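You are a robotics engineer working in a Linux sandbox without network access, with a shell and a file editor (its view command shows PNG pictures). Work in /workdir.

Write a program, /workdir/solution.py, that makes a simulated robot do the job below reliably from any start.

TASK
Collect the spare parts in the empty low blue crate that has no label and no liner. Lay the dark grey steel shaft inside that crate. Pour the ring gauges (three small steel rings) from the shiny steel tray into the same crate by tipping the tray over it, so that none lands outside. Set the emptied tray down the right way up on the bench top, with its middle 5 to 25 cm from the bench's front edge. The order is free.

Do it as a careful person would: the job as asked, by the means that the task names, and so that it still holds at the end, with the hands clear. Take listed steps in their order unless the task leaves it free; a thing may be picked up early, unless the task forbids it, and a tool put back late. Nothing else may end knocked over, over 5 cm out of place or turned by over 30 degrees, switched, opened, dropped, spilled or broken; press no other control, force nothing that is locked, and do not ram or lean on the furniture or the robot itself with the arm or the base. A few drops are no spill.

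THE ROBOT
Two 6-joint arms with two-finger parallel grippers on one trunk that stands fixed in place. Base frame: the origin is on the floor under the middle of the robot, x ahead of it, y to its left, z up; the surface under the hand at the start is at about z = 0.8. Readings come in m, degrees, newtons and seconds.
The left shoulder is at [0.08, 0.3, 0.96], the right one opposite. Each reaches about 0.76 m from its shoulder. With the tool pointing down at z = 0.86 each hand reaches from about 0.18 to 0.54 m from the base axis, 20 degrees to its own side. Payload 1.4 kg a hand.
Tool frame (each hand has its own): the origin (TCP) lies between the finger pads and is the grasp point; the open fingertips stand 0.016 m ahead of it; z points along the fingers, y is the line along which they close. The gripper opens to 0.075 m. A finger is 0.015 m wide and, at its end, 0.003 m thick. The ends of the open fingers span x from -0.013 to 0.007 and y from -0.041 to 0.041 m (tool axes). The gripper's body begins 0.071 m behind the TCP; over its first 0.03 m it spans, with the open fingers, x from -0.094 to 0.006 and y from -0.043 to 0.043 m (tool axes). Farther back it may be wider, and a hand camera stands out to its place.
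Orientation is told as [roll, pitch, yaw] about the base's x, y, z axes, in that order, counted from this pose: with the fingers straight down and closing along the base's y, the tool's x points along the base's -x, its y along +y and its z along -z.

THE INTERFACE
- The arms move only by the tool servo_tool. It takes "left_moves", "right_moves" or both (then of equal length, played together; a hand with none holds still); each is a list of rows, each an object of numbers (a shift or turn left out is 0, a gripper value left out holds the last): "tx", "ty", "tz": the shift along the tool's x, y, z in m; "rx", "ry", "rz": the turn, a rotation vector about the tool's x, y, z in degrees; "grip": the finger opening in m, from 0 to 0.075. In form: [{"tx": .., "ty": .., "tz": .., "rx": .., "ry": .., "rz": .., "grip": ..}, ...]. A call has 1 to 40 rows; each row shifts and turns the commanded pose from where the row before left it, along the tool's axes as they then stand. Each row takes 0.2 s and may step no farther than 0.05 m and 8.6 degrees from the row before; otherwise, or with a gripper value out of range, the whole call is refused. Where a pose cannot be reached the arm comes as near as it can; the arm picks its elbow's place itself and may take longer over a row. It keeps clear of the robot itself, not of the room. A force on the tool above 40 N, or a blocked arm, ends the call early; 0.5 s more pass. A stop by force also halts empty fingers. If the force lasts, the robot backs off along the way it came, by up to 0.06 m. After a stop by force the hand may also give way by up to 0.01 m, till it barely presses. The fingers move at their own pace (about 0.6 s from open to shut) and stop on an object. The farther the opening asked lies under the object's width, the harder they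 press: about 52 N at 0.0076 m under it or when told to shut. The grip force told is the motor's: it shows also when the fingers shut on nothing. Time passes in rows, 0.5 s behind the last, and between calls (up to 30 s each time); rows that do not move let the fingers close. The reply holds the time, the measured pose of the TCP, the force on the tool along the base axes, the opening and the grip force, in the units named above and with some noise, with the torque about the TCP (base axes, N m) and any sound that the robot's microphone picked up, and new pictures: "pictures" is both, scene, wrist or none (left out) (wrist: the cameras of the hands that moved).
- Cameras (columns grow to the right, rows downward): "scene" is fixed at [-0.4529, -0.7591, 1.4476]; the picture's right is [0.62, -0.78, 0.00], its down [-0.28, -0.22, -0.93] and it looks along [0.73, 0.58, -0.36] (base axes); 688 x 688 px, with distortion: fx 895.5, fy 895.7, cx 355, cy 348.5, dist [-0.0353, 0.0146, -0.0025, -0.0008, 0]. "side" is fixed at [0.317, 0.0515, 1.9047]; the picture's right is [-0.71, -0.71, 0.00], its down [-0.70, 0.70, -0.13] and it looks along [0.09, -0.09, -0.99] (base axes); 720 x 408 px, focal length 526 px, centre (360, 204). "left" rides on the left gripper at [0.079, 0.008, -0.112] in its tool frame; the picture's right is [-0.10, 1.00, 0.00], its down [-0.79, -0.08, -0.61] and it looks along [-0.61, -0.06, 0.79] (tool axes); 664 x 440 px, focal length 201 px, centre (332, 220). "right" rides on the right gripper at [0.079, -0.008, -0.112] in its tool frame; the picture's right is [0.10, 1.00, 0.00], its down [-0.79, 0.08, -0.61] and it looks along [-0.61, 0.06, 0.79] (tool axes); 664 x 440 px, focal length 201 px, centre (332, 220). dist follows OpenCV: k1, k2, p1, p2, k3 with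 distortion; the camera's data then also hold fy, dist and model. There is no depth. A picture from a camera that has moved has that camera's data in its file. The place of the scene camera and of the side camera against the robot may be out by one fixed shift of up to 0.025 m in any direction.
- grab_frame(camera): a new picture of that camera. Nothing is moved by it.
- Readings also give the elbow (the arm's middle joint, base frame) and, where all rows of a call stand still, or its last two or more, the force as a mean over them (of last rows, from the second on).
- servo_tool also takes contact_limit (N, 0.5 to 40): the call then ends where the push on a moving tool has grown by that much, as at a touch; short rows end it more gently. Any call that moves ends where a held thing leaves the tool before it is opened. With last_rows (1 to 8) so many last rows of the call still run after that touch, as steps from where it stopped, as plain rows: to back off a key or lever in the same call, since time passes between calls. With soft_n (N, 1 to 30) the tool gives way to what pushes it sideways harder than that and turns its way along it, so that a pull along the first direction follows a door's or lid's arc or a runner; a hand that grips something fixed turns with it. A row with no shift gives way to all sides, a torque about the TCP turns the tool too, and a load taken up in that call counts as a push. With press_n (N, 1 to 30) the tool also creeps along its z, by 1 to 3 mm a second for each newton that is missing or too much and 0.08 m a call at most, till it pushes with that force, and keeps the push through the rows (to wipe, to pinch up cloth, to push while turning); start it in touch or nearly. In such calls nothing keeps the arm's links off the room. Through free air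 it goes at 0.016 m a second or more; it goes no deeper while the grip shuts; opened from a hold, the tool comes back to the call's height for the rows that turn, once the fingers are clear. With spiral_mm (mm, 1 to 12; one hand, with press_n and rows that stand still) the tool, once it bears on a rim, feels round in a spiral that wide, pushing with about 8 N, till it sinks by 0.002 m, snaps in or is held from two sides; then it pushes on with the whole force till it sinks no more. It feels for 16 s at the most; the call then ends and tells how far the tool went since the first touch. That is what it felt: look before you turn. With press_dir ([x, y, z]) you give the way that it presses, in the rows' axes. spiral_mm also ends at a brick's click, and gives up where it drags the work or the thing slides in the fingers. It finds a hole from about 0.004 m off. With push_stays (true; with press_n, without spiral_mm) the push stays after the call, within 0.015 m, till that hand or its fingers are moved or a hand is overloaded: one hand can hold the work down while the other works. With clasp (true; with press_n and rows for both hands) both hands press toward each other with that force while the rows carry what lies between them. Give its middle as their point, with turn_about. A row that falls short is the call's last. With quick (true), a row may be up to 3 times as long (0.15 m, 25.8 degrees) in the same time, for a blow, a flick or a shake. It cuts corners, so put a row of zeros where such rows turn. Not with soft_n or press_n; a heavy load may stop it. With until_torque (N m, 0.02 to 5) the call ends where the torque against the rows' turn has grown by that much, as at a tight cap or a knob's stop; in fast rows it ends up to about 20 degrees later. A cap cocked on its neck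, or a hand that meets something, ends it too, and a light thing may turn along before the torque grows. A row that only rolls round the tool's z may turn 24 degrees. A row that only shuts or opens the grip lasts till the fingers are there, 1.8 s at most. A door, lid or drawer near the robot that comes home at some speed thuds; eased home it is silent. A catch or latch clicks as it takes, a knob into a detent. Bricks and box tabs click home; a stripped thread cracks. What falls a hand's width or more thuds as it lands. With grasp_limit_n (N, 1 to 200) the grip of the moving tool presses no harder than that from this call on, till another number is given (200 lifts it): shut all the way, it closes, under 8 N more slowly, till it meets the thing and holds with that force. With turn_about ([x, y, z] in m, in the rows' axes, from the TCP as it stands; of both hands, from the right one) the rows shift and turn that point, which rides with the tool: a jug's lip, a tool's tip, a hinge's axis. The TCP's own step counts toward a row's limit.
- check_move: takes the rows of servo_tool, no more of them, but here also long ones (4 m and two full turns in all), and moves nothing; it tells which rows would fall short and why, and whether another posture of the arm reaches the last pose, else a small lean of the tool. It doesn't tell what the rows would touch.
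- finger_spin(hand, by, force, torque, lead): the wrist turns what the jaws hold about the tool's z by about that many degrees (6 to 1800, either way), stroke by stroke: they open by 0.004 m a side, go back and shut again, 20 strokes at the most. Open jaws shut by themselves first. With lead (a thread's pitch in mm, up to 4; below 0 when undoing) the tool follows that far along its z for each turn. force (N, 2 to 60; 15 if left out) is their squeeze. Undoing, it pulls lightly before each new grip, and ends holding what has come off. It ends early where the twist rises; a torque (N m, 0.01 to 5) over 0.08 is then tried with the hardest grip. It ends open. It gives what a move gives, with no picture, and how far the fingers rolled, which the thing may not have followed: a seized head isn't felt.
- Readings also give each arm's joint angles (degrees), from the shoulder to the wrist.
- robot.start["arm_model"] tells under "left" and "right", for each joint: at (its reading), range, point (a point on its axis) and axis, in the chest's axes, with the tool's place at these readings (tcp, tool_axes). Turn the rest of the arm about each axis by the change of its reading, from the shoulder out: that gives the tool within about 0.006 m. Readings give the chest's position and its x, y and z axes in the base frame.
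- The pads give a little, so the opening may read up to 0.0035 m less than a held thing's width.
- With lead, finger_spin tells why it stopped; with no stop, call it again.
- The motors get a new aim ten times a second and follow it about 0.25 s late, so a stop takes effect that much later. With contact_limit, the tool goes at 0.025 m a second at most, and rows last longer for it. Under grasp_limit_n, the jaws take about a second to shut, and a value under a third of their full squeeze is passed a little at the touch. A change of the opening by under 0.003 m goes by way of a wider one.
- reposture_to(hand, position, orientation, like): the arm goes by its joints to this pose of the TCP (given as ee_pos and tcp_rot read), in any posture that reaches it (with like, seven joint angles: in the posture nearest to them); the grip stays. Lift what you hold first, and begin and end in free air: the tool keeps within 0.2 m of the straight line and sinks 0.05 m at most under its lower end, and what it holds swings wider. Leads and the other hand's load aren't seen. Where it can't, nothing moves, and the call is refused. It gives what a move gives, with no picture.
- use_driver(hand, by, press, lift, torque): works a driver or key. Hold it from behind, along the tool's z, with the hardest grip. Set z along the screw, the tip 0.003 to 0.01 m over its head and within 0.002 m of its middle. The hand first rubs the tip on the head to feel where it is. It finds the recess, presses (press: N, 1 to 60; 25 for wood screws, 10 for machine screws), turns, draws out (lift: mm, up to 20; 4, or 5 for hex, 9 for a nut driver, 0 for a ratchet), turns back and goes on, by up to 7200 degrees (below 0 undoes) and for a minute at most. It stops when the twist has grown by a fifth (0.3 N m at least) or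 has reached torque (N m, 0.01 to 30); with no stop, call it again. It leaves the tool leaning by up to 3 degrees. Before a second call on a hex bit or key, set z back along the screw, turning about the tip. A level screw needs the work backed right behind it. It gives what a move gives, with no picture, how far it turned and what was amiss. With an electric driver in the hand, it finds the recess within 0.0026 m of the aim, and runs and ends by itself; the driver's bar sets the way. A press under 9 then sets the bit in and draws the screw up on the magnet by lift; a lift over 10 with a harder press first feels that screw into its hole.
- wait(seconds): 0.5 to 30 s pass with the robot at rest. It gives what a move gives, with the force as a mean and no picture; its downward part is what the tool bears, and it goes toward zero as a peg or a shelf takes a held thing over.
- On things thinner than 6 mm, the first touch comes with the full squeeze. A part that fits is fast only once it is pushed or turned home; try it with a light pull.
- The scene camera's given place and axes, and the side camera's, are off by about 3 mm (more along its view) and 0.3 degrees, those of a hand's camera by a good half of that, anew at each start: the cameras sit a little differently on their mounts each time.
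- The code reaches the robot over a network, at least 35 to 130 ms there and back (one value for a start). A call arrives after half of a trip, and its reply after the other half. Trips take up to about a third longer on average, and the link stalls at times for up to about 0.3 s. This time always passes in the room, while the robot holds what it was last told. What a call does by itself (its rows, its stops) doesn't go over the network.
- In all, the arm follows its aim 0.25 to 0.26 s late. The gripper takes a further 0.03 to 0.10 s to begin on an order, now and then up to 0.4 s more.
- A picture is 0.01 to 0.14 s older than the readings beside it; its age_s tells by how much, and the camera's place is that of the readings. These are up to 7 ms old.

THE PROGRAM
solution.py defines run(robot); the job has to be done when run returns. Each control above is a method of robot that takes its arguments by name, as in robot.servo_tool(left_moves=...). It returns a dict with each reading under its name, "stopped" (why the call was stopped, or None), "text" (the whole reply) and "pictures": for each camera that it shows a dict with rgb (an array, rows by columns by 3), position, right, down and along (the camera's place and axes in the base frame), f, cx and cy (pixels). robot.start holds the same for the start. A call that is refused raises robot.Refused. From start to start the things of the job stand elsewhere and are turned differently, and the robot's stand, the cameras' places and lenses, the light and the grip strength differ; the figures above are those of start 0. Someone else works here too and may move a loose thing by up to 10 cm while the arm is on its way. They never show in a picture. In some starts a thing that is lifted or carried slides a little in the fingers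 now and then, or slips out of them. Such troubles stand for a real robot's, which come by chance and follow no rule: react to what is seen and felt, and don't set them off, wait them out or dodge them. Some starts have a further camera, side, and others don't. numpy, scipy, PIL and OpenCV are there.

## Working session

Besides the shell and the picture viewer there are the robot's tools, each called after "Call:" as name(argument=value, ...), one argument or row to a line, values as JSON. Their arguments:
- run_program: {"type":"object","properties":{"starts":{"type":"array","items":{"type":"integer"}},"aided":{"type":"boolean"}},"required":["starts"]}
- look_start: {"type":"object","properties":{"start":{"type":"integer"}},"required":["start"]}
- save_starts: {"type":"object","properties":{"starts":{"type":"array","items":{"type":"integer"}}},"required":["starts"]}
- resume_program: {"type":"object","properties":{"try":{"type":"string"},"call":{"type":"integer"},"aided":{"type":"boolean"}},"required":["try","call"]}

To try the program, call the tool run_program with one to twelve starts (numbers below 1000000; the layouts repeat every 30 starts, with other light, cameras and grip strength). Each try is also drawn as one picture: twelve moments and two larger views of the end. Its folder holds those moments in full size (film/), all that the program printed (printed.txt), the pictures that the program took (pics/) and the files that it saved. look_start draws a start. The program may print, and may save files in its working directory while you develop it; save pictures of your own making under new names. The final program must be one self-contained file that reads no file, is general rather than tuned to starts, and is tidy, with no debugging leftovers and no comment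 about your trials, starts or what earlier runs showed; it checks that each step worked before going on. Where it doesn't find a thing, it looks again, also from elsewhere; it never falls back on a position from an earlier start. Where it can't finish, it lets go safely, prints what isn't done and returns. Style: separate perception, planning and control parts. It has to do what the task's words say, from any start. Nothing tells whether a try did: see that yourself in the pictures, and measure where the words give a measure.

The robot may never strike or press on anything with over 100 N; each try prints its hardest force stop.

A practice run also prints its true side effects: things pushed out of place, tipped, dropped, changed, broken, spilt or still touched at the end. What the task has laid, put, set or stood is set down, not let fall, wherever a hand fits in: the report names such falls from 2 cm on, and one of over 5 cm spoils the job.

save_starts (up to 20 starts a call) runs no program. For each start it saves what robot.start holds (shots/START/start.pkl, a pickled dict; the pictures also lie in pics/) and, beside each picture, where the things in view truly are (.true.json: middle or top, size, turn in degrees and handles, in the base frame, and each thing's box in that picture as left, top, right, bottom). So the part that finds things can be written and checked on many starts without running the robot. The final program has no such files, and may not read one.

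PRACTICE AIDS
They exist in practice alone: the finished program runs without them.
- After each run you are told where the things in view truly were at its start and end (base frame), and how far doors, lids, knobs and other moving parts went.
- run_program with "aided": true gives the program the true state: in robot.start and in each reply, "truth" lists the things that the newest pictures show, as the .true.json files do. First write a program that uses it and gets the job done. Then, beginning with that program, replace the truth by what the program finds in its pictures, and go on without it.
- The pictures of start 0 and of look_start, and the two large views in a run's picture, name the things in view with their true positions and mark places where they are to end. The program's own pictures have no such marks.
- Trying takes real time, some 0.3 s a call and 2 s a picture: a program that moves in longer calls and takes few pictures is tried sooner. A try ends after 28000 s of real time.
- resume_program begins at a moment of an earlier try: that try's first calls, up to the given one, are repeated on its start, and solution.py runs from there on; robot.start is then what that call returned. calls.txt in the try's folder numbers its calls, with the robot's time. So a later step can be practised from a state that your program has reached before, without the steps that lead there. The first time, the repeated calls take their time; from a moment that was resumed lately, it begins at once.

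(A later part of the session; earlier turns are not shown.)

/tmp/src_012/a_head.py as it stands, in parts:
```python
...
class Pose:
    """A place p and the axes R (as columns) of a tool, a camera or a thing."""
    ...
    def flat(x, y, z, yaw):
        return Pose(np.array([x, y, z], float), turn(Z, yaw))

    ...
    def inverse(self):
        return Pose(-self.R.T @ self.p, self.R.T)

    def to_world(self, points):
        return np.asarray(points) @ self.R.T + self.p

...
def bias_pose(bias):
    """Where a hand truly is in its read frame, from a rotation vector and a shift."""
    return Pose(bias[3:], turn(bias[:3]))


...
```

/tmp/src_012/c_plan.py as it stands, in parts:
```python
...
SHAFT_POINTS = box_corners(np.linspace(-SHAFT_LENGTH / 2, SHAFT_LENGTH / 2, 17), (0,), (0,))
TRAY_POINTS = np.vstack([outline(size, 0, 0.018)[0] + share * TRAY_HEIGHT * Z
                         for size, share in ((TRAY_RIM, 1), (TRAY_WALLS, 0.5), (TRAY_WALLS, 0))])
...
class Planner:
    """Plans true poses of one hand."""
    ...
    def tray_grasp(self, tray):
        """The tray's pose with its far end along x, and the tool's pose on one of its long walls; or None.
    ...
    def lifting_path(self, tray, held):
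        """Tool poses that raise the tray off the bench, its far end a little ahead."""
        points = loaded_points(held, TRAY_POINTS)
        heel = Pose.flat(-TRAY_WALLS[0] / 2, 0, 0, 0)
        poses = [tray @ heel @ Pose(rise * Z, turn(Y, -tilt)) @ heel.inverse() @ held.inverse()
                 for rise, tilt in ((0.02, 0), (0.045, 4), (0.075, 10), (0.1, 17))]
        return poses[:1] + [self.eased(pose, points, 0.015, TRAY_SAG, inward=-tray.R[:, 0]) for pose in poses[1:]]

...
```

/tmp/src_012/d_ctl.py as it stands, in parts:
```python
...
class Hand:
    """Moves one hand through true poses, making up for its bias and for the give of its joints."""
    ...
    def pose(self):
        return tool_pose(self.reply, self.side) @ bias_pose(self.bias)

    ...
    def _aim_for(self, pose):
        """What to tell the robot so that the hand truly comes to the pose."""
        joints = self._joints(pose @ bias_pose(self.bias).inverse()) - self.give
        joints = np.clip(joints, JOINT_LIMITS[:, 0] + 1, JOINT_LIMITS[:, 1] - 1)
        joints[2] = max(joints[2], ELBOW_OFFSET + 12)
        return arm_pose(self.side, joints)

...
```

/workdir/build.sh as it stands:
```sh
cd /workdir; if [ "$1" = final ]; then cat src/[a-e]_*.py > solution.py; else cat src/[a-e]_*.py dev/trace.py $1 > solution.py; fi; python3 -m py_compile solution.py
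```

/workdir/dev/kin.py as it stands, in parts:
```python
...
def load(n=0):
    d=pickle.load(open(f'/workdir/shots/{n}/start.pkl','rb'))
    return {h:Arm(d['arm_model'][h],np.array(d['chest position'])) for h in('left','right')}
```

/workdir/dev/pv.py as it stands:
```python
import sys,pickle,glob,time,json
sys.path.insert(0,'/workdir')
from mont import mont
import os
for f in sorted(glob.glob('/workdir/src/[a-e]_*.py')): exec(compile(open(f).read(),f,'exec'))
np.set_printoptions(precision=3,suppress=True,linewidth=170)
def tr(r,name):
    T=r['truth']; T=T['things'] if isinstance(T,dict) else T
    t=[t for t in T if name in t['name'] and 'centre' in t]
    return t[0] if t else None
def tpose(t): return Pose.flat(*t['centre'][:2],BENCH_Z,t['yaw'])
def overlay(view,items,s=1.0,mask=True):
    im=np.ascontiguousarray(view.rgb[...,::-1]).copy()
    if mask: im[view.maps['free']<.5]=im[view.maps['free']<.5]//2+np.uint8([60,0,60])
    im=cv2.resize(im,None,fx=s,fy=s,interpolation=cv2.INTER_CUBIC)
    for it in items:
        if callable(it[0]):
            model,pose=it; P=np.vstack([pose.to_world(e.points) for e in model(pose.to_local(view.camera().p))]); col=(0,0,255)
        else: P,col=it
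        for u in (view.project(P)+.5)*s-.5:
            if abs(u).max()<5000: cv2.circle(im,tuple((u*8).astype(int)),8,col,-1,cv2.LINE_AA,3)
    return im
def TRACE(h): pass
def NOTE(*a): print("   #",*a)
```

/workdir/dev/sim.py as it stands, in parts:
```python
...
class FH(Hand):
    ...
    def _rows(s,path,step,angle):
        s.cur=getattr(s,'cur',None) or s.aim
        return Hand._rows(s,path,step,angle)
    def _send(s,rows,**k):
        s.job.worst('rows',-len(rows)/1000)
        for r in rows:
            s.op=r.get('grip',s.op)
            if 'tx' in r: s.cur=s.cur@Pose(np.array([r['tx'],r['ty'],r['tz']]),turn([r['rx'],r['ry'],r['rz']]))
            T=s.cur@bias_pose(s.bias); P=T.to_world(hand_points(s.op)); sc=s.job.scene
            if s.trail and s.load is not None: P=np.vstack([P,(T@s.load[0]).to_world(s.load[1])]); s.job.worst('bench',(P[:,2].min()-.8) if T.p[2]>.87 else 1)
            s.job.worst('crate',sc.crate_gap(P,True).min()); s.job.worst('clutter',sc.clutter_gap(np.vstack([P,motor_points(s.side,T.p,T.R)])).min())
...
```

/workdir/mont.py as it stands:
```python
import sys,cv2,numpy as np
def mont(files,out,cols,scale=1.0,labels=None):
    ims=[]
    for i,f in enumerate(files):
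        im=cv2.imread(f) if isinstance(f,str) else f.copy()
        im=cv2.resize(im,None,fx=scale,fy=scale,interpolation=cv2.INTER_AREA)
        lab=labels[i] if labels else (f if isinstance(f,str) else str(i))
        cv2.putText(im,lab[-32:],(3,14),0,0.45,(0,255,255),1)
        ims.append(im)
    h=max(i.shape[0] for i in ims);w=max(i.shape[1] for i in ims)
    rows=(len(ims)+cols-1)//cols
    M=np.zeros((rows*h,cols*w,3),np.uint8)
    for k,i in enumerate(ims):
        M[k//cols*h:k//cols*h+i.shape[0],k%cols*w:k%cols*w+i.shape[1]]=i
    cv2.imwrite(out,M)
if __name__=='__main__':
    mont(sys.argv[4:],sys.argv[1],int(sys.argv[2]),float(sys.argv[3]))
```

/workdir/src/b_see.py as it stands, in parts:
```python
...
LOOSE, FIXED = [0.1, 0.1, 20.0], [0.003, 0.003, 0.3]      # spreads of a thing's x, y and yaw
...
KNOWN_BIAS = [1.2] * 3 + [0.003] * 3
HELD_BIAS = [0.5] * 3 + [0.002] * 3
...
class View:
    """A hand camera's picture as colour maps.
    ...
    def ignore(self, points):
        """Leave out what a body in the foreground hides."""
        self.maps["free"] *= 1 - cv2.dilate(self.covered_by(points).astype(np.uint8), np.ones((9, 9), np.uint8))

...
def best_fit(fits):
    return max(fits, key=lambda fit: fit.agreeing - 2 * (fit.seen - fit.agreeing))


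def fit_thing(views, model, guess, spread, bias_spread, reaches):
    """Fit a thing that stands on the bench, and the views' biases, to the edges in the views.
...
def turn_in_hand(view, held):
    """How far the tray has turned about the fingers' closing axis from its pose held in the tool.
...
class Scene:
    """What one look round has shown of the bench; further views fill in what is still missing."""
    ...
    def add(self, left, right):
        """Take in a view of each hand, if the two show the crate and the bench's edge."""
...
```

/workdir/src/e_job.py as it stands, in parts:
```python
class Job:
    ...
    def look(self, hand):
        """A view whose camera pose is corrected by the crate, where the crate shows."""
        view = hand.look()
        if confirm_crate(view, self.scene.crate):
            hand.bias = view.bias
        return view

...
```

View /workdir/runs/013_start121/film.png

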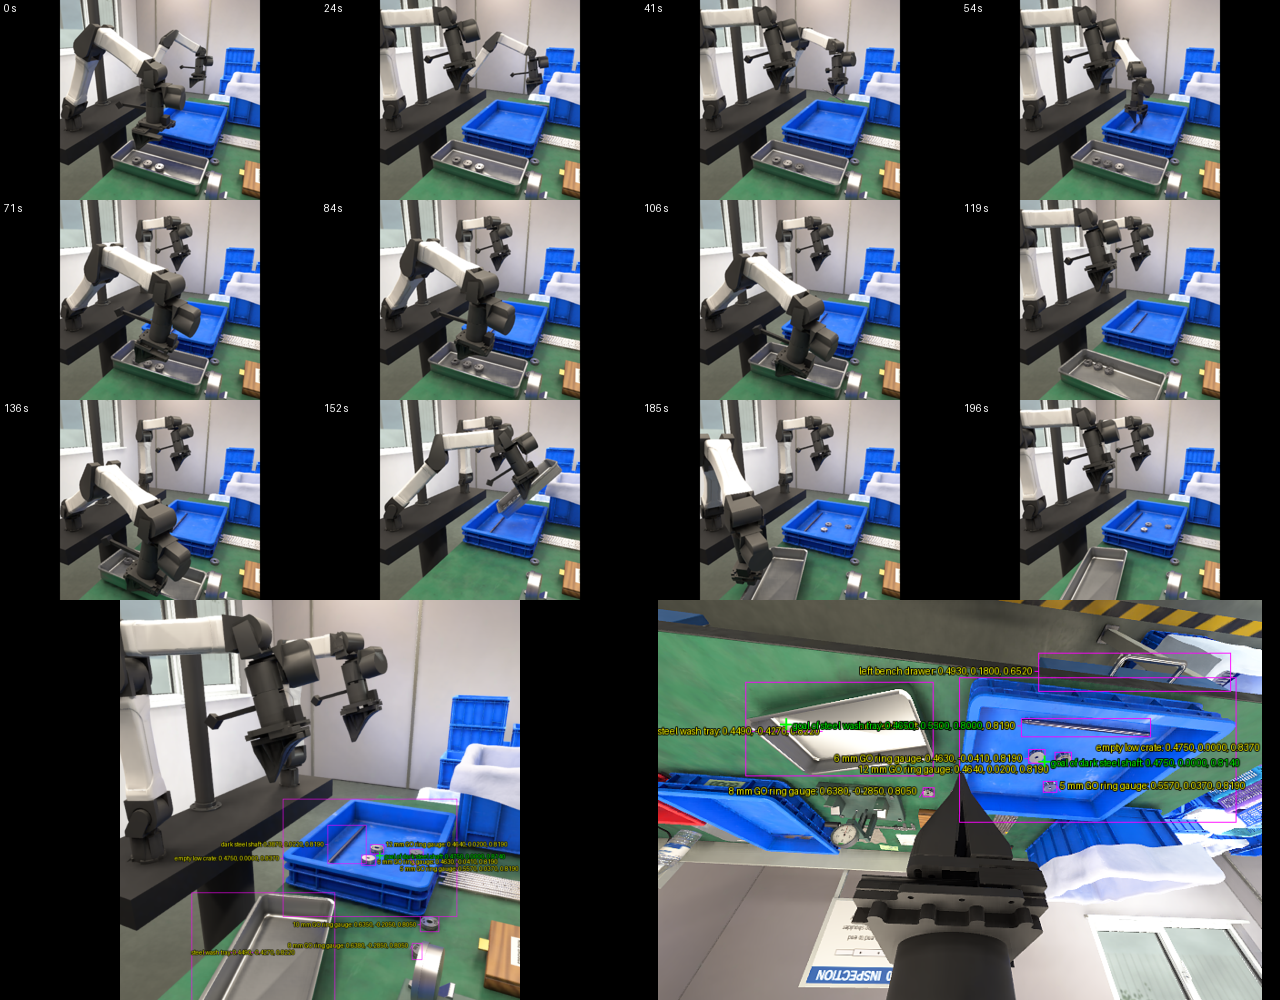

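```bash
cd /workdir/runs && sed -n '/>> take_tray/,$p' 013_start131/trace.txt | cut -c1-200 | sed -n 11,18p; sed -n 48,62p 013_start121/calls.txt | cut -c1-330; ls 013_start121; cd ../dev;  python3 - <<'E'
from pv import *
for f in sorted(glob.glob('/workdir/runs/013*/log.pkl')+glob.glob('/workdir/runs/009*/log.pkl')):
    log=pickle.load(open(f,'rb'))
    print(f.split('/')[-2],[(e[2]['right_gripper_force'],e[2]['right_opening']) for e in log if .001<e[2]['right_opening']<.008 and e[0]=='right'][:4], log[1][2]['right_gripper_force'])
E
```

```text
# miss loaded 20
t=76.7 r p=[ 0.483 -0.381  0.866] z=[-0.11 -0.01 -0.99] lag=[  1  -3 -22] F=[15.4, -2.8, -4.4] op=0.0028 q=[-10, 56, 49, 79, 91, -9]  
t=78.3 r p=[ 0.48  -0.38   0.937] z=[ 0.06  0.02 -1.  ] lag=[ 1 -3 -3] F=[5.2, 0.5, 0.7] op=0.0 q=[-11, 43, 56, 76, 87, -10]  
# SETBACK in take_tray the right hand has lost what it held
# >> recover
t=79.4 l p=[0.319 0.207 1.056] z=[ 0.29 -0.02 -0.96] lag=[ 1 -1  0] F=[0.8, -1.6, 0.6] op=0.0 q=[20, 0, 87, 80, 96, 18]  
# reposture
t=80.2 l p=[0.319 0.207 1.056] z=[ 0.29 -0.02 -0.96] lag=[0 0 0] F=[-0.1, 0.1, 0.2] op=0.0 q=[20, 0, 87, 80, 96, 18] stopped (right hand): the held thing left the tool; the commanded pose is now the m
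48 89.0 s servo_tool
49 89.8 s servo_tool
50 99.4 s servo_tool
51 100.2 s servo_tool
52 101.7 s servo_tool
53 102.9 s servo_tool
54 104.5 s servo_tool
55 106.5 s servo_tool
56 107.8 s servo_tool
57 109.4 s servo_tool
58 110.8 s servo_tool
59 111.8 s wait
60 112.6 s reposture_to
61 113.3 s reposture_to
62 114.4 s wait
calls.txt
film
film.png
log.pkl
pics
printed.txt
solution.py
trace.txt
009_start100 [(54.0, 0.0028), (53.8, 0.0028), (53.9, 0.0028), (54.1, 0.0028)] 37.3
009_start101 [(56.2, 0.0028), (55.8, 0.0029), (56.0, 0.0027), (56.1, 0.0027)] 42.8
009_start90 [(52.1, 0.0029), (52.3, 0.0029), (52.2, 0.0029), (52.2, 0.0029)] 36.1
009_start91 [(58.1, 0.0029), (58.1, 0.0029), (57.5, 0.0029), (58.6, 0.0029)] 42.0
009_start92 [(50.8, 0.0028), (50.5, 0.0028), (50.8, 0.0027), (50.7, 0.0027)] 36.2
009_start93 [(58.1, 0.0026), (58.1, 0.0026), (58.1, 0.0026), (58.1, 0.0026)] 42.2
009_start94 [(52.1, 0.0029), (52.3, 0.0029), (52.2, 0.0029), (51.8, 0.0029)] 40.5
009_start95 [(56.3, 0.0027), (56.3, 0.0028), (56.0, 0.0027), (56.1, 0.0027)] 43.3
009_start96 [(53.2, 0.003), (53.1, 0.003), (52.6, 0.003), (53.2, 0.003)] 38.9
009_start97 [(50.2, 0.0031), (50.2, 0.0027), (49.9, 0.0027), (50.3, 0.0028)] 38.2
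009_start98 [(59.9, 0.0027), (60.3, 0.0027), (61.1, 0.0027), (60.6, 0.0027)] 44.6
009_start99 [(54.4, 0.0025), (53.4, 0.0025), (54.4, 0.0025), (53.5, 0.0025)] 37.0
013_start121 [(57.7, 0.0024), (58.4, 0.0024), (58.6, 0.0024), (58.1, 0.0024)] 41.2
013_start122 [(50.9, 0.0026), (51.2, 0.0026), (51.0, 0.0026), (50.9, 0.0026)] 28.4
013_start126 [(53.1, 0.0029), (52.8, 0.0029), (53.1, 0.0029), (53.8, 0.0029)] 40.4
013_start131 [(55.8, 0.0028), (56.2, 0.0028), (56.1, 0.0027), (55.9, 0.0027)] 43.3
013_start134 [(54.9, 0.0027), (54.6, 0.0027), (55.3, 0.0027), (55.4, 0.0027)] 39.4
013_start138 [] 39.4
```

```bash
cd /workdir && cat > dev/t_slip.py <<'E'
def run(robot):
    h=Hand(robot,'right'); h.bias=np.array([1.7,.1,2.2,0,0,0])
    tray=Pose.flat(.464,-.333,.8,.4); P=Planner('right',h.bias,None)
    before,grasp=P.tray_grasp(Pose.flat(.464,-.33,.8,.5)); held=grasp.inverse()@before
    lift=P.lifting_path(tray,held)
    h.aim=h._aim_for(lift[2])
    def shot(k):
        cv2.imwrite(f's{k}.png',robot.grab_frame(camera='scene')['pictures']['scene']['rgb'][...,::-1])
        v=h.look(); cv2.imwrite(f'r{k}.png',v.rgb[...,::-1]); print(k,h.opening,h.reply['right_gripper_force'],turn_in_hand(v,held),h.pose.p,h.reply['right_ft_force'])
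    shot(0)
    rows=h._rows([lift[3]],0.012,3)
    for k,row in enumerate(rows):
        try: h._send([row])
        except Setback as e: print(e)
        shot(k+1)
E
sh build.sh dev/t_slip.py
```

```text
(no output)
```

Call:
resume_program(
  try="013_start121",
  call=57,
)

```text
start 121: the program crashed; ended at 115 s after 11 calls; force stops 0; side effects: wash tray was dropped, not set down; picture: runs/014_start121/film.png
truly, at the start (base frame, m): dark steel shaft middle [0.488, 0.395, 0.805], turned -168.0 degrees; empty low crate top [0.475, 0.0, 0.814], turned 0.0 degrees; steel wash tray middle [0.47, -0.32, 0.822], turned 0.0 degrees; empty low crate middle [0.475, 0.0, 0.837], turned 0.0 degrees; 12 mm GO ring gauge middle [0.378, -0.32, 0.809], turned -90.0 degrees; 6 mm GO ring gauge middle [0.47, -0.32, 0.809], turned -90.0 degrees; 5 mm GO ring gauge middle [0.424, -0.32, 0.809], turned -90.0 degrees; front of the inspection bench top [0.465, -0.55, 0.8], turned -90.0 degrees; 8 mm GO ring gauge middle [0.635, -0.285, 0.805], turned -103.0 degrees; 10 mm GO ring gauge middle [0.635, -0.205, 0.805], turned -78.0 degrees; dial needle middle [0.664, -0.48, 0.931], turned to -0.1 degrees (shut 0.0, open 576.0); dial plunger middle [0.675, -0.48, 0.874], slid to -0.0 (shut 0.0, open 0.008); dial arm middle [0.688, -0.484, 0.925], turned to -0.0 degrees (shut 0.0, open 100.0); lid of the gauge case middle [0.779, -0.25, 0.824], turned to -0.0 degrees (shut 0.0, open 105.0); wooden gauge case middle [0.78, -0.25, 0.81], turned -90.0 degrees; steel shaft middle [0.751, -0.056, 0.805], turned -180.0 degrees
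truly, at the end (base frame, m): dark steel shaft middle [0.415, 0.023, 0.819], turned 90.0 degrees; empty low crate top [0.475, 0.0, 0.814], turned 0.0 degrees; steel wash tray middle [0.476, -0.377, 0.822], turned -1.0 degrees; empty low crate middle [0.475, 0.0, 0.837], turned 0.0 degrees; 12 mm GO ring gauge middle [0.354, -0.331, 0.809], turned -90.0 degrees; 6 mm GO ring gauge middle [0.443, -0.333, 0.809], turned -97.0 degrees; 5 mm GO ring gauge middle [0.4, -0.333, 0.809], turned -100.0 degrees; front of the inspection bench top [0.465, -0.55, 0.8], turned -90.0 degrees; dial plunger middle [0.675, -0.48, 0.874], slid to -0.0 (shut 0.0, open 0.008); 8 mm GO ring gauge middle [0.636, -0.285, 0.805], turned -103.0 degrees; dial arm middle [0.688, -0.484, 0.925], turned to -0.0 degrees (shut 0.0, open 100.0); 10 mm GO ring gauge middle [0.635, -0.205, 0.805], turned -78.0 degrees; lid of the gauge case middle [0.779, -0.25, 0.824], turned to -0.0 degrees (shut 0.0, open 105.0); wooden gauge case middle [0.78, -0.25, 0.81], turned -90.0 degrees; left bench drawer middle [0.493, 0.18, 0.652], slid to 0.0 (shut 0.0, open 0.34)
truly, parts that move: dial needle turns from 0 (shut) to 576 (open) degrees: -0.1 at the start, -0.1 to -0.1 on the way, -0.1 at the end; dial plunger slides from 0 (shut) to 8 (open) mm: -0 at the start, -0 to -0 on the way, -0 at the end; dial arm turns from 0 (shut) to 100 (open) degrees: -0 at the start, -0 to -0 on the way, -0 at the end; lid of the gauge case turns from 0 (shut) to 105 (open) degrees: -0 at the start, -0 to -0 on the way, -0 at the end; left bench drawer slides from 0 (shut) to 340 (open) mm: 0 at the start, 0 to 0 on the way, 0 at the end; sliding jaw of the caliper slides from 0 (shut) to 130 (open) mm: 20 at the start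, 20 to 20 on the way, 20 at the end
0 0.0028 57.9 -1.0 [ 0.424 -0.399  0.917] [5.4, -0.7, -3.7]
1 0.0028 57.6 -1.0 [ 0.422 -0.399  0.927] [4.3, -0.4, -5.2]
2 0.0028 57.4 -1.0 [ 0.421 -0.399  0.937] [5.5, -0.8, -3.3]
Traceback (most recent call last):
  File "solution.py", line 1355, in run
    shot(k+1)
    ~~~~^^^^^
  File "solution.py", line 1349, in shot
    v=h.look(); cv2.imwrite(f'r{k}.png',v.rgb[...,::-1]); print(k,h.opening,h.reply['right_gripper_force'],turn_in_hand(v,held),h.pose.p,h.reply['right_ft_force'])
  File "solution.py", line 1028, in look
    self._send([{}], pictures="wrist")
    ~~~~~~~~~~^^^^^^^^^^^^^^^^^^^^^^^^
  File "solution.py", line 967, in _send
    raise Setback(f"a move of the {self.side} hand ended badly ({trouble})")
<run_path>.Setback: a move of the right hand ended badly (stopped in row 1 (right hand): the held thing left the tool; the commanded pose is now the measured one)
```

```bash
cd /workdir/dev && cat ../runs/014_start121/trace.txt | cut -c1-220; python3 - <<'E'
from pv import *
d='/workdir/runs/014_start121/'
S=[cv2.imread(d+f's{k}.png')[330:688,100:620] for k in (0,2,3)]
R=[cv2.imread(d+f'r{k}.png')[0:358,70:590] for k in (0,1,2)]
mont(S+R,'/workdir/v/a.png',3,1)
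E
```

```text
# tray_grasp ([ 0.464 -0.33   0.8  ]/0.5,[ 0.435 -0.394  0.825]/-179.5)
t=109.9 r p=[ 0.424 -0.399  0.917] z=[-0.05 -0.   -1.  ] lag=[-4 -2 -2] F=[5.4, -0.7, -3.7] op=0.0028 q=[-14, 37, 70, 76, 89, -16]  
# turn_in_hand -1.0
t=110.8 r p=[ 0.422 -0.4    0.927] z=[-0.02 -0.01 -1.  ] lag=[  0  -3 -31] F=[5.1, 0.4, -3.8] op=0.0028 q=[-14, 35, 71, 76, 89, -16]  
t=111.6 r p=[ 0.422 -0.399  0.927] z=[-0.02 -0.01 -1.  ] lag=[  0  -3 -31] F=[4.3, -0.4, -5.2] op=0.0028 q=[-14, 35, 71, 76, 89, -16]  
# turn_in_hand -1.0
t=112.5 r p=[ 0.421 -0.398  0.938] z=[ 0.01 -0.   -1.  ] lag=[ -1  -2 -21] F=[6.9, -1.2, -2.9] op=0.0028 q=[-14, 33, 72, 75, 89, -17]  
t=113.3 r p=[ 0.421 -0.398  0.937] z=[ 0.01 -0.   -1.  ] lag=[ -1  -2 -21] F=[5.5, -0.8, -3.3] op=0.0028 q=[-14, 33, 72, 75, 89, -17]  
# turn_in_hand -1.0
t=114.2 r p=[ 0.418 -0.397  0.948] z=[ 0.04  0.01 -1.  ] lag=[ -4   0 -10] F=[6.8, -0.7, -0.5] op=0.0133 q=[-14, 30, 73, 75, 88, -17]  
t=115.4 r p=[ 0.418 -0.394  0.95 ] z=[ 0.04  0.02 -1.  ] lag=[-4  2 -9] F=[-0.5, 0.1, -0.9] op=0.0 q=[-14, 30, 73, 75, 87, -17] stopped in row 1 (right hand): the held thing left the tool; the commanded pose is now the m
```

View /workdir/v/a.png

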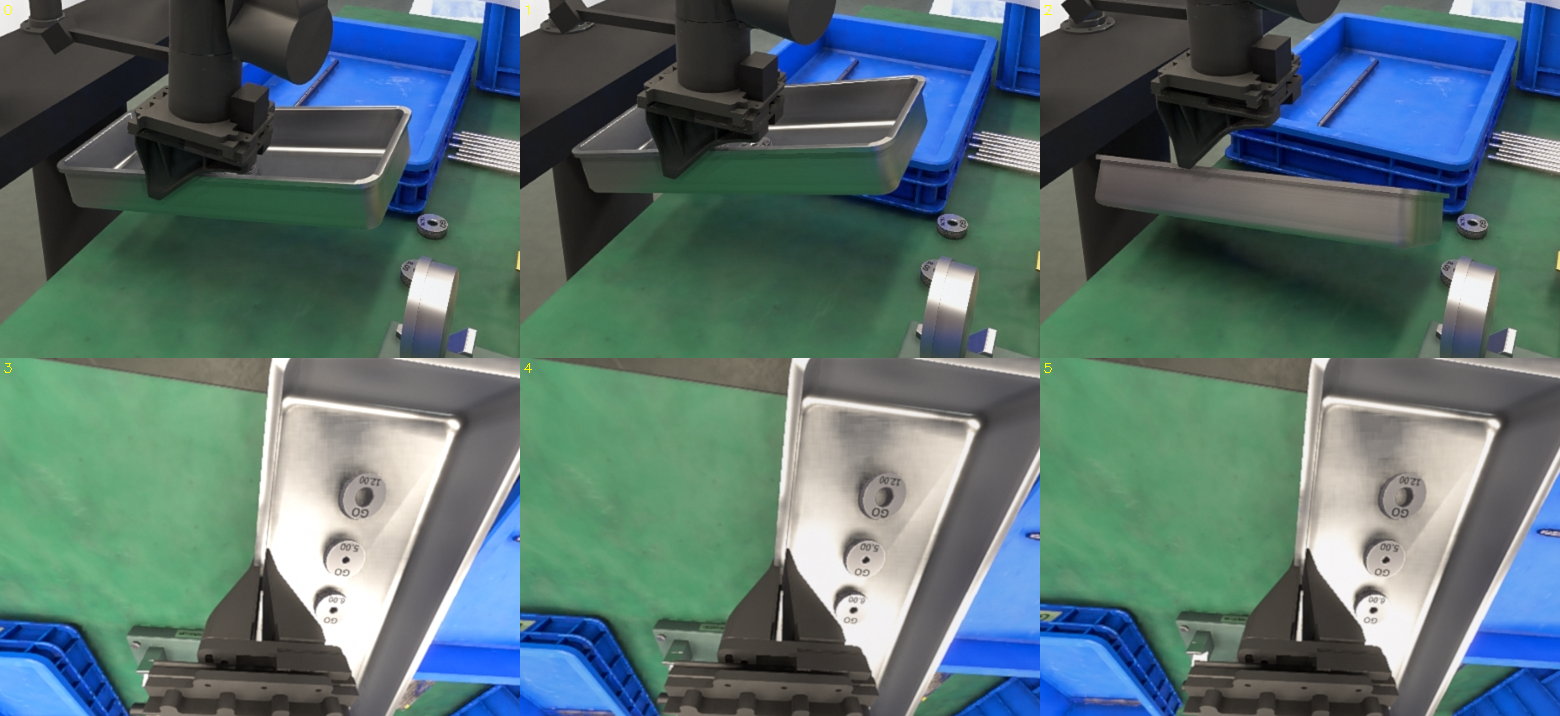

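```bash
cd /workdir/dev && sed -n '/>> set_tray_down/,$p' ../runs/013_start121/trace.txt | cut -c1-170 | tail -17 | head -10; cat > s21.py <<'E'
from pv import *
ims=[]
log=pickle.load(open('/workdir/runs/013_start126/log.pkl','rb'))
n,b,r,step,st=log[0]; v0=View(r,n,b); s=Scene(); V=[View(e[2],e[0],np.zeros(6)) for e in log[:2]]; s.add(*V)
true=Pose.flat(.536,.425,.805,82); C=Pose.flat(.475,.05,.8,0)
ims.append(overlay(V[0],[(crate_edges,s.crate),(true.to_world(SHAFT_POINTS),(0,255,255))],1.2,False))
n,b,r,step,st=log[2]; v=View(r,n,b); f=fit_thing([v],crate_edges,s.crate,FIXED,KNOWN_BIAS,(10,6,3)); print(b,f.seen,f.agreeing,f.biases)
ims.append(overlay(v,[(crate_edges,s.crate),(true.to_world(SHAFT_POINTS),(0,255,255))],1.2,False))
log=pickle.load(open('/workdir/runs/013_start138/log.pkl','rb'))
T=Pose.flat(.42,-.27,.8,0)
for n,b,r,step,st in [e for e in log if e[3]=='take_tray'][:2]:
    v=View(r,n,b); c=Pose(*st['crate']); f=fit_thing([v],crate_edges,c,FIXED,KNOWN_BIAS,(10,6,3)); print(b,f.seen,f.agreeing,f.biases)
    f=fit_thing([v],tray_edges,T,LOOSE,HELD_BIAS,(10,6,3)); print('tray',f.seen,f.agreeing,f.pose.p)
    ims.append(overlay(v,[(crate_edges,c),(tray_edges,T)],1.2,False))
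mont(ims,'/workdir/v/a.png',2,1)
E
python3 s21.py; grep 'scene' ../runs/013_start138/trace.txt | head -3;  grep 'scene\|# shaft \|confirmed' ../runs/013_start126/trace.txt | head -12
```

```text
t=177.8 r p=[ 0.405 -0.353  0.966] z=[ 0.12 -0.1  -0.99] lag=[ -6   1 -12] F=[3.5, -0.9, -1.0] op=0.0024 q=[-13, 15, 91, 65, 93, 46]  
t=179.0 r p=[ 0.379 -0.404  0.961] z=[ 0.04 -0.09 -1.  ] lag=[-5  2 -8] F=[-2.1, 1.4, -3.1] op=0.0024 q=[-23, 15, 92, 68, 93, 50]  
t=179.8 r p=[ 0.379 -0.404  0.961] z=[ 0.04 -0.09 -1.  ] lag=[-6  2 -8] F=[1.0, -0.4, -2.5] op=0.0024 q=[-23, 15, 92, 68, 93, 50]  
# turn_in_hand 3.0
t=181.0 r p=[ 0.38  -0.411  0.924] z=[-0.01  0.02 -1.  ] lag=[-6  1 -3] F=[0.2, 0.4, -1.5] op=0.0024 q=[-26, 21, 93, 66, 89, 48]  
t=182.4 r p=[ 0.381 -0.415  0.877] z=[-0.03  0.12 -0.99] lag=[-6  0 -4] F=[0.9, -0.4, -0.1] op=0.0024 q=[-28, 28, 95, 60, 84, 45]  
t=183.5 r p=[ 0.381 -0.416  0.849] z=[-0.05  0.19 -0.98] lag=[-7  0  1] F=[-4.0, 3.0, 1.2] op=0.0025 q=[-30, 34, 95, 58, 81, 43]  
t=185.1 r p=[ 0.382 -0.416  0.839] z=[-0.05  0.19 -0.98] lag=[ 0 -1 25] F=[1.1, -0.4, 14.4] op=0.0024 q=[-30, 35, 96, 57, 81, 43]  
t=187.3 r p=[ 0.38  -0.415  0.841] z=[-0.06  0.19 -0.98] lag=[-1  0 27] F=[-0.4, -1.2, 0.8] op=0.0396 q=[-29, 34, 95, 57, 81, 43]  
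t=188.7 r p=[ 0.38  -0.414  0.879] z=[-0.07  0.21 -0.98] lag=[-2  1 -6] F=[-3.9, 2.2, -2.4] op=0.0396 q=[-30, 32, 91, 65, 81, 43]  
[ 0.927 -4.511  0.618 -0.    -0.    -0.001] 9 3 [[ 1.147 -4.295  0.947 -0.    -0.001 -0.   ]]
[ 1.382  4.104 -0.561  0.    -0.003  0.002] 92 8 [[ 1.264  4.067 -0.446  0.    -0.003  0.001]]
tray 71 26 [ 0.421 -0.273  0.8  ]
[ 1.382  4.104 -0.561  0.    -0.003  0.002] 87 8 [[ 1.199  4.107 -0.356  0.    -0.003  0.001]]
tray 61 36 [ 0.417 -0.276  0.8  ]
# scene crate [0.426 0.05  0.8  ]/-0.8 tray [ 0.418 -0.269  0.8  ]/-0.6 shaft [0.433 0.396 0.805]/-24.6 rings 0 bias [array([-4.4,  2.8,  5.8]), array([ 1.5,  4.4, -0.3])]
# scene crate [0.427 0.053 0.8  ]/-0.3 tray [ 0.42  -0.268  0.8  ]/-0.4 shaft [0.373 0.064 0.819]/-90.1 rings 0 bias [array([-4.6,  3. ,  5.5]), array([ 1.4,  4.1, -0.6])]
# scene crate [0.427 0.052 0.8  ]/-0.2 tray [ 0.42  -0.268  0.8  ]/-0.3 shaft [0.373 0.063 0.819]/-90.0 rings 0 bias [array([-4.7,  2.9,  5.2]), array([ 1.3,  4. , -0.6])]
# scene crate [0.471 0.051 0.8  ]/1.2 tray [ 0.475 -0.268  0.8  ]/1.8 shaft [0.521 0.417 0.805]/82.8 rings 0 bias [array([ 0.9, -4.5,  0.6]), array([-2.5,  0.5, -0.9])]
# crate not confirmed
# shaft [0.522 0.417 0.805]/84.5
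# scene crate [0.472 0.052 0.8  ]/1.0 tray [ 0.474 -0.268  0.8  ]/1.7 shaft [0.525 0.421 0.805]/82.2 rings 0 bias [array([ 0.6, -4.6,  0.8]), array([-2.5,  0.6, -0.7])]
# crate not confirmed
# shaft [0.518 0.421 0.805]/85.1
# scene crate [0.472 0.051 0.8  ]/0.9 tray [ 0.474 -0.268  0.8  ]/1.6 shaft [0.526 0.421 0.805]/82.3 rings 0 bias [array([ 0.6, -4.7,  0.9]), array([-2.5,  0.7, -0.8])]
# crate not confirmed
# shaft [0.522 0.408 0.805]/83.5
# scene crate [0.472 0.051 0.8  ]/0.9 tray [ 0.474 -0.268  0.8  ]/1.6 shaft [0.527 0.422 0.805]/82.8 rings 0 bias [array([ 0.4, -4.6,  0.9]), array([-2.6,  0.7, -0.8])]
# shaft [0.523 0.417 0.805]/82.4
# scene crate [0.473 0.051 0.8  ]/0.8 tray [ 0.474 -0.268  0.8  ]/1.5 shaft [0.531 0.423 0.805]/82.4 rings 0 bias [array([ 0.2, -4.8,  1. ]), array([-2.5,  0.7, -0.7])]
```

View /workdir/v/a.png

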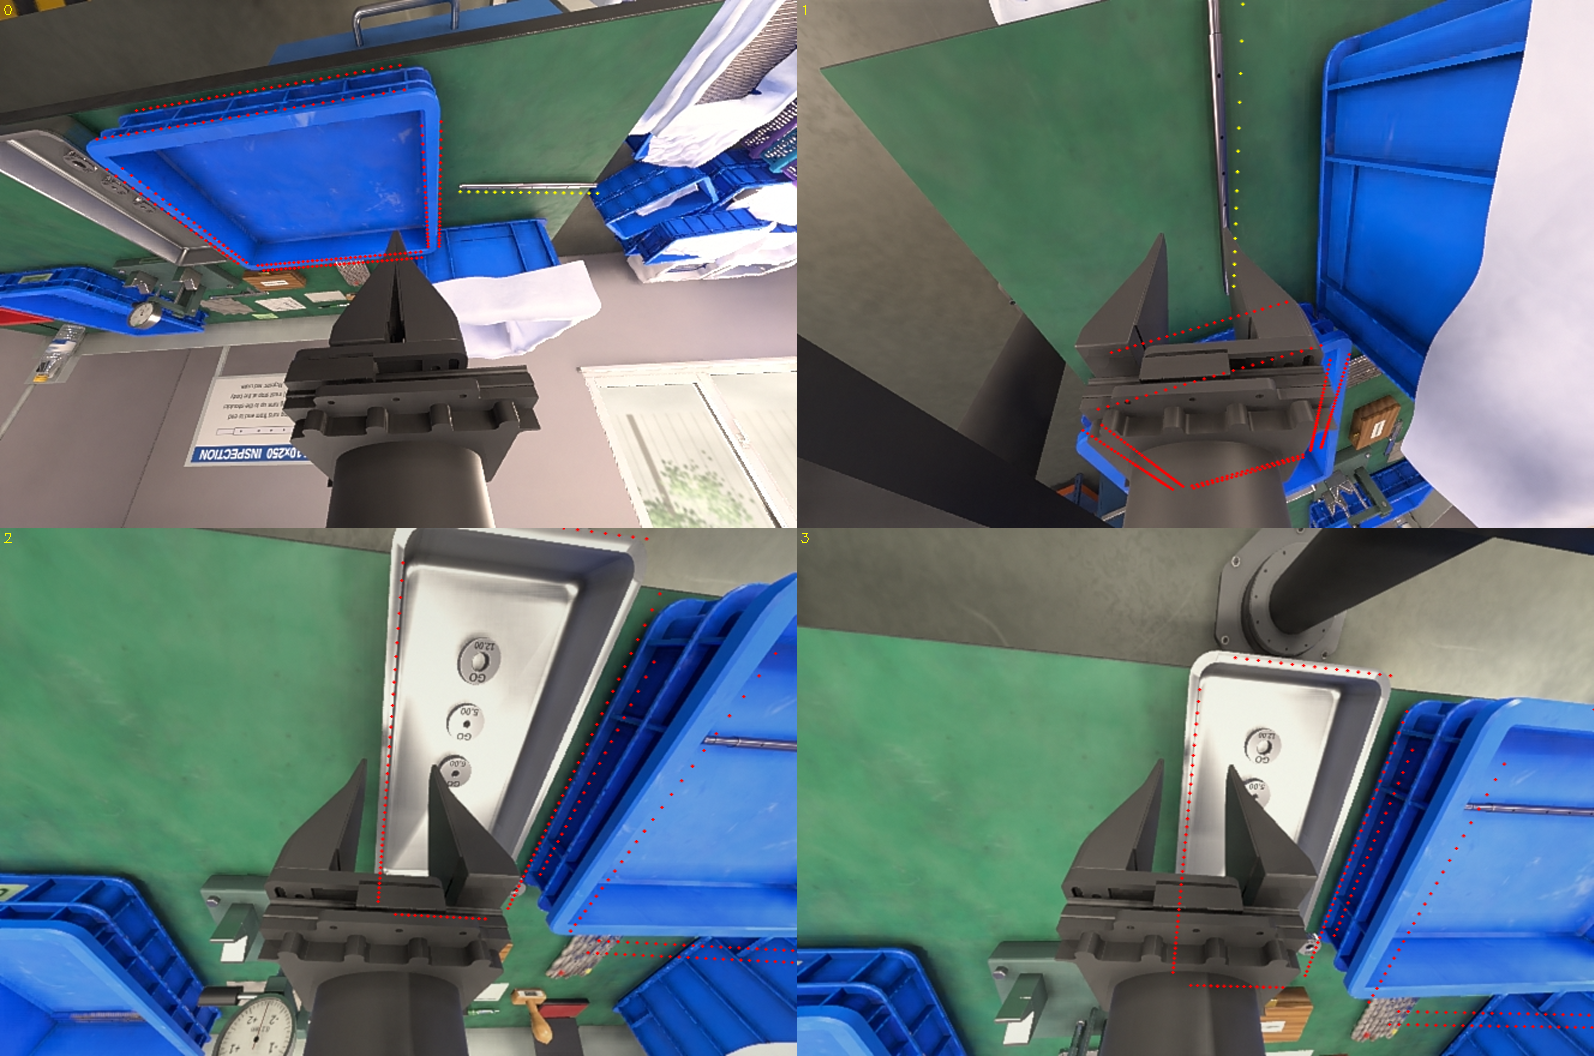

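```bash
cd /workdir/dev && cat > s22.py <<'E'
from pv import *
from multiprocessing import Pool
def one(f):
    log=pickle.load(open(f,'rb')); out=[]
    c=Pose(*log[2][4]['crate']) if 'crate' in log[2][4] else Pose(*log[-1][4]['crate'])
    C=Pose.flat(*(np.round((c.p[:2]-[.025,0])/.05)*.05+[.025,0]),.8,0)
    last={}
    for n,b,r,step,st in log:
        if (n,step) in (('right','lay_shaft'),('left','tip_tray')): continue
        q=np.delete(r[n+'_joint angles'],2)
        if n in last and abs(q-last[n]).max()<6: continue
        last[n]=q
        v=View(r,n,b)
        if n=='right' and step in('tip_tray','set_tray_down'): v.ignore((v.read@bias_pose(b)@Pose(*st['held'])).to_world(TRAY_POINTS))
        fits=[]
        for d in ([0,0,0],[3,0,0],[-3,0,0],[0,3,0],[0,-3,0],[0,0,4],[0,0,-4]):
            v.bias=b+np.r_[d,0,0,0]
            try: fits.append(fit_thing([v],crate_edges,C,[1e-5,1e-5,1e-4],[4]*3+[.008]*3,(24,14,8,4,3)))
            except ValueError: pass
        if not fits: continue
        F=best_fit(fits)
        out.append((f.split('/')[-2],n,step,q,F.biases[0],F.seen,F.share,v.read,v.mount))
    return out
if __name__=='__main__':
    R=sum(Pool(2).map(one,sorted(glob.glob('/workdir/runs/009*/log.pkl')+glob.glob('/workdir/runs/013*/log.pkl'))),[])
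    pickle.dump([tuple((e.p,e.R) if isinstance(e,Pose) else e for e in r) for r in R],open('bias.pkl','wb'))
    for r in sorted(R,key=lambda r:(r[0],r[1])):
        if r[0] in('013_start138','013_start126','013_start134','013_start121') and r[6]>.6: print(r[0][-3:],r[1][0],f"{r[2][:9]:9s}",r[3].round().astype(int),'tool',r[4][:3].round(1),(r[4][3:]*1e3).round().astype(int),'base',(r[7].R@r[4][:3]).round(1),(r[7].R@r[4][3:]*1e3).round().astype(int),r[5],round(r[6],2))
E
time python3 s22.py
```

```text
121 l survey    [19 -3 89 78 95 18] tool [-0.5  1.3 -2.4] [ 0 -1  4] base [-0.2  1.3  2.5] [ 1 -2 -4] 182 1.0
121 l take_shaf [-13  34  80  54  90  -3] tool [ 0.9  1.8 -1.9] [0 1 2] base [-1.6  1.5  1.7] [ 0  1 -1] 58 1.0
121 l lay_shaft [ 41  44  54  74  82 -51] tool [ 1.9  1.8 -2.7] [3 1 5] base [1.8 2.3 2.3] [ 1  2 -5] 106 0.95
121 l survey    [21 -3 89 76 98 17] tool [-0.2  1.3 -2.1] [ 1 -2  6] base [-0.4  1.2  2.1] [ 1 -2 -6] 184 1.0
121 r survey    [19 -2 90 77 95 18] tool [ 1.3 -0.1  1.9] [-2 -2  3] base [-0.7 -0.1 -2.2] [ 2 -2 -2] 185 0.91
121 r take_tray [-11  50  58  84  91 -12] tool [1.4 0.  2.1] [ 1  0 -3] base [-1.8  0.  -1.8] [0 0 3] 94 0.9
121 r survey    [18 -3 90 77 94 16] tool [ 1.5 -0.1  1.9] [-1 -1  1] base [-0.9 -0.1 -2.2] [ 2  0 -1] 185 0.91
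121 r take_tray [-12  50  56  85  92 -14] tool [1.3 0.1 1.9] [ 1  0 -3] base [-1.6  0.1 -1.6] [0 0 3] 93 0.9
121 r survey    [18 -2 90 76 94 16] tool [ 1.6 -0.   2.1] [-1 -1  0] base [-0.9 -0.  -2.4] [ 1 -1  0] 183 0.91
121 r take_tray [-20  50  58  84  92 -19] tool [0.9 0.2 1.9] [ 1  1 -2] base [-1.3  0.3 -1.7] [-1  1  2] 76 0.95
121 r tip_tray  [-22  34  65  77  88 -21] tool [2.4 1.1 3.4] [ 1  3 -3] base [-2.1  1.2 -3.6] [-2  3  3] 46 0.72
121 r tip_tray  [26 44 41 61 89 -3] tool [3.3 1.  1.8] [ 2  5 -4] base [-2.  -0.  -3.3] [-5  2  2] 36 1.0
121 r survey    [18 -3 91 76 93 16] tool [1.7 0.  2. ] [-1  0  0] base [-1.1  0.  -2.4] [1 0 0] 183 0.91
126 l survey    [19 -3 89 77 94 18] tool [ 0.3 -4.5  1.7] [-6 -2 -5] base [ 0.2 -4.5 -1.6] [ 5 -2  6] 210 0.98
126 l take_shaf [  -9   27   94   47   92 -104] tool [-3.2  1.1  2.3] [-2  5 -4] base [ 1.2 -3.1 -2.3] [ 4 -3  5] 37 0.86
126 l survey    [18  1 86 81 94 18] tool [ 0.1 -4.7  1.7] [-5 -3 -4] base [ 0.3 -4.6 -1.7] [ 4 -3  5] 205 0.98
126 l take_shaf [  -8   20  104   45   92 -104] tool [-4.4  1.9  2.3] [-1  5 -7] base [ 1.8 -4.4 -2.3] [ 3 -2  8] 71 0.96
126 l survey    [18  2 85 81 94 18] tool [-0.  -4.8  1.7] [-4 -4 -4] base [ 0.4 -4.8 -1.6] [ 3 -4  5] 207 0.98
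126 l survey    [18  1 87 80 94 18] tool [-0.1 -4.6  1.7] [-5 -4 -5] base [ 0.5 -4.6 -1.6] [ 4 -4  6] 204 0.98
126 l take_shaf [  -4   31   89   46  102 -100] tool [-3.5 -0.1  1.4] [-3  3 -2] base [ 0.  -3.1 -2.2] [ 2 -4  2] 60 0.88
126 l survey    [17  1 86 81 94 19] tool [-0.3 -4.8  1.7] [-5 -5 -5] base [ 0.8 -4.8 -1.6] [ 3 -4  6] 205 0.98
126 r survey    [20 -2 90 77 95 19] tool [-2.3  0.5  0.2] [1 3 0] base [2.3 0.5 0.4] [-1  3  0] 208 0.88
126 r take_tray [-3 46 63 78 94 -4] tool [-3.  -0.6 -0.7] [ 0 -1 -3] base [ 3.1 -0.5  0.4] [ 0 -1  3] 96 0.89
126 r tip_tray  [32 44 42 59 94  1] tool [0.2 0.9 0.2] [ 4  3 -2] base [-0.5  0.7 -0.3] [-5  1 -1] 38 1.0
126 r survey    [20 -2 90 78 97 21] tool [-2.2  0.8  0.3] [1 3 0] base [2.2 0.7 0.2] [-1  3  0] 211 0.9
134 l survey    [19 -2 90 77 95 19] tool [-2.7  1.4  5.4] [-2  2  1] base [ 4.1  1.3 -4.5] [ 3  2 -1] 207 1.0
134 l take_shaf [ 6 30 88 58 74 10] tool [-3.1  1.9  4.5] [ 1 -1 -2] base [ 3.2  0.7 -4.8] [-1 -1  2] 126 0.98
134 l lay_shaft [ 48  55  39  76  97 -38] tool [-2.7  3.3  5.5] [ 2 -2  3] base [ 4.5 -2.7 -4.5] [-1  2 -3] 110 0.81
134 l survey    [18 -4 92 74 94 23] tool [-2.9  1.3  5.6] [-2  1  1] base [ 4.4  1.4 -4.5] [2 1 0] 220 1.0
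134 l survey    [18 40 44 86 89 24] tool [-3.1  0.8  5.3] [ 1  2 -1] base [ 3.8  0.9 -4.9] [-1  2  0] 116 0.97
134 r survey    [19 -3 90 77 95 18] tool [ 2.3  0.3 -2.3] [-7  0  1] base [-2.8  0.3  1.5] [7 0 1] 198 0.92
134 r take_tray [-18  50  58  84  91 -15] tool [ 1.8  0.7 -2.7] [ 0 -1  0] base [-1.2  0.7  3. ] [ 0 -1  0] 94 0.89
134 r tip_tray  [30 42 44 60 87  1] tool [ 0.9  0.6 -3. ] [ 2  0 -1] base [-2.3 -0.8  2. ] [-2 -1  0] 48 1.0
134 r survey    [18 -3 91 76 92 19] tool [ 2.4  0.4 -2.2] [-7  0  1] base [-2.9  0.3  1.5] [7 0 1] 203 0.93
134 r survey    [19 42 41 87 89 20] tool [ 2.6 -0.4 -2.5] [-1  2  2] base [-2.9 -0.4  2. ] [ 1  3 -2] 137 0.92
138 l survey    [19 -3 90 77 95 19] tool [-3.9  2.8  5. ] [4 5 2] base [ 5.2  2.8 -3.7] [-3  5 -3] 204 0.98
138 l take_shaf [-11  30  87  60  89 -30] tool [0.3 5.  5.2] [-5 -2 -3] base [ 1.6  4.8 -5.2] [ 3 -4  3] 100 0.97
138 l lay_shaft [ 40  41  62  83  82 -45] tool [-1.8  5.4  3.4] [4 5 3] base [ 5.  -1.5 -4.1] [ 4  4 -4] 92 0.82
138 l survey    [17 -6 94 73 92 21] tool [-4.1  3.   5.2] [4 2 2] base [ 5.4  3.  -3.8] [-3  2 -3] 210 0.98
138 r survey    [20 -2 89 78 95 19] tool [ 0.8  4.1 -1.1] [-1 -7  4] base [-1.1  4.1  0.9] [ 2 -6 -4] 216 0.89
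138 r take_tray [-5 30 88 66 90 -4] tool [-0.8  3.4 -1. ] [ 1  0 -4] base [0.9 3.3 1. ] [-1  0  4] 101 0.88
138 r take_tray [-7 27 98 68 90 -6] tool [-1.   3.5 -1.4] [-2  0 -6] base [1.4 3.5 1.2] [3 0 6] 101 0.86
138 r survey    [20 -6 92 74 95 19] tool [ 0.9  3.6 -0.8] [ 3 -7  5] base [-1.1  3.6  0.5] [-1 -7 -6] 220 0.91
138 r take_tray [-5 30 88 67 90 -3] tool [-1.   3.7 -1.5] [ 1 -2 -4] base [1.3 3.7 1.4] [-1 -2  4] 99 0.89
138 r take_tray [-6 26 98 69 90 -6] tool [-0.8  3.2 -0.9] [ 0  1 -5] base [1.  3.2 0.8] [1 1 5] 102 0.87
138 r survey    [20 -6 93 74 95 19] tool [ 0.9  3.7 -0.8] [ 3 -7  5] base [-1.1  3.7  0.5] [-2 -7 -6] 220 0.9
138 r take_tray [-4 28 90 64 90 -3] tool [-1.1  3.8 -1.5] [ 1 -2 -4] base [1.3 3.8 1.5] [-1 -2  4] 103 0.86
138 r take_tray [-6 27 97 69 90 -6] tool [-0.9  3.2 -0.9] [ 0  2 -5] base [1.2 3.1 0.8] [1 2 5] 101 0.85
138 r survey    [20 -6 92 75 95 20] tool [ 0.9  3.6 -0.8] [ 3 -7  5] base [-1.1  3.6  0.6] [-1 -7 -6] 220 0.91
138 r take_tray [-5 29 89 65 90 -4] tool [-0.7  3.5 -1.1] [ 1  0 -4] base [0.9 3.5 1.1] [-1  0  4] 101 0.88
138 r take_tray [-7 27 97 69 90 -6] tool [-0.9  3.2 -0.9] [ 1  2 -5] base [1.1 3.1 0.8] [1 1 5] 101 0.88
138 r survey    [20 -6 92 75 95 19] tool [ 0.8  3.6 -0.8] [ 4 -7  6] base [-1.   3.6  0.6] [-1 -7 -7] 220 0.91
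138 r take_tray [-4 29 90 65 90 -3] tool [-1.3  4.1 -1.9] [ 0 -3 -4] base [1.5 4.1 1.9] [ 0 -3  4] 103 0.87
138 r survey    [20 -6 92 75 96 20] tool [ 0.9  3.6 -0.8] [ 4 -7  6] base [-1.1  3.6  0.5] [-1 -7 -7] 221 0.91
138 r take_tray [-4 31 88 70 90 -3] tool [-0.9  3.4 -1.2] [ 3 -2 -5] base [1.2 3.4 1.1] [-2 -2  6] 102 0.87
138 r survey    [20 -5 90 75 95 20] tool [ 0.8  3.5 -0.8] [ 4 -7  6] base [-1.   3.5  0.5] [-2 -7 -7] 220 0.91
138 r take_tray [-4 28 90 65 90 -3] tool [-1.1  3.8 -1.5] [ 1 -2 -4] base [1.3 3.7 1.4] [-1 -2  4] 103 0.87
138 r survey    [20 -5 91 75 95 20] tool [ 0.7  3.5 -0.8] [ 4 -8  7] base [-0.9  3.5  0.6] [-2 -7 -8] 219 0.92
138 r take_tray [-4 30 88 66 91 -3] tool [-1.2  3.9 -1.6] [ 2 -3 -4] base [1.3 3.8 1.4] [-1 -3  4] 101 0.88
138 r survey    [20 -5 91 75 95 20] tool [ 0.7  3.5 -0.8] [ 4 -8  7] base [-0.9  3.5  0.6] [-1 -7 -8] 221 0.92
real	1m36.373s
user	2m58.896s
sys	0m2.118s
```

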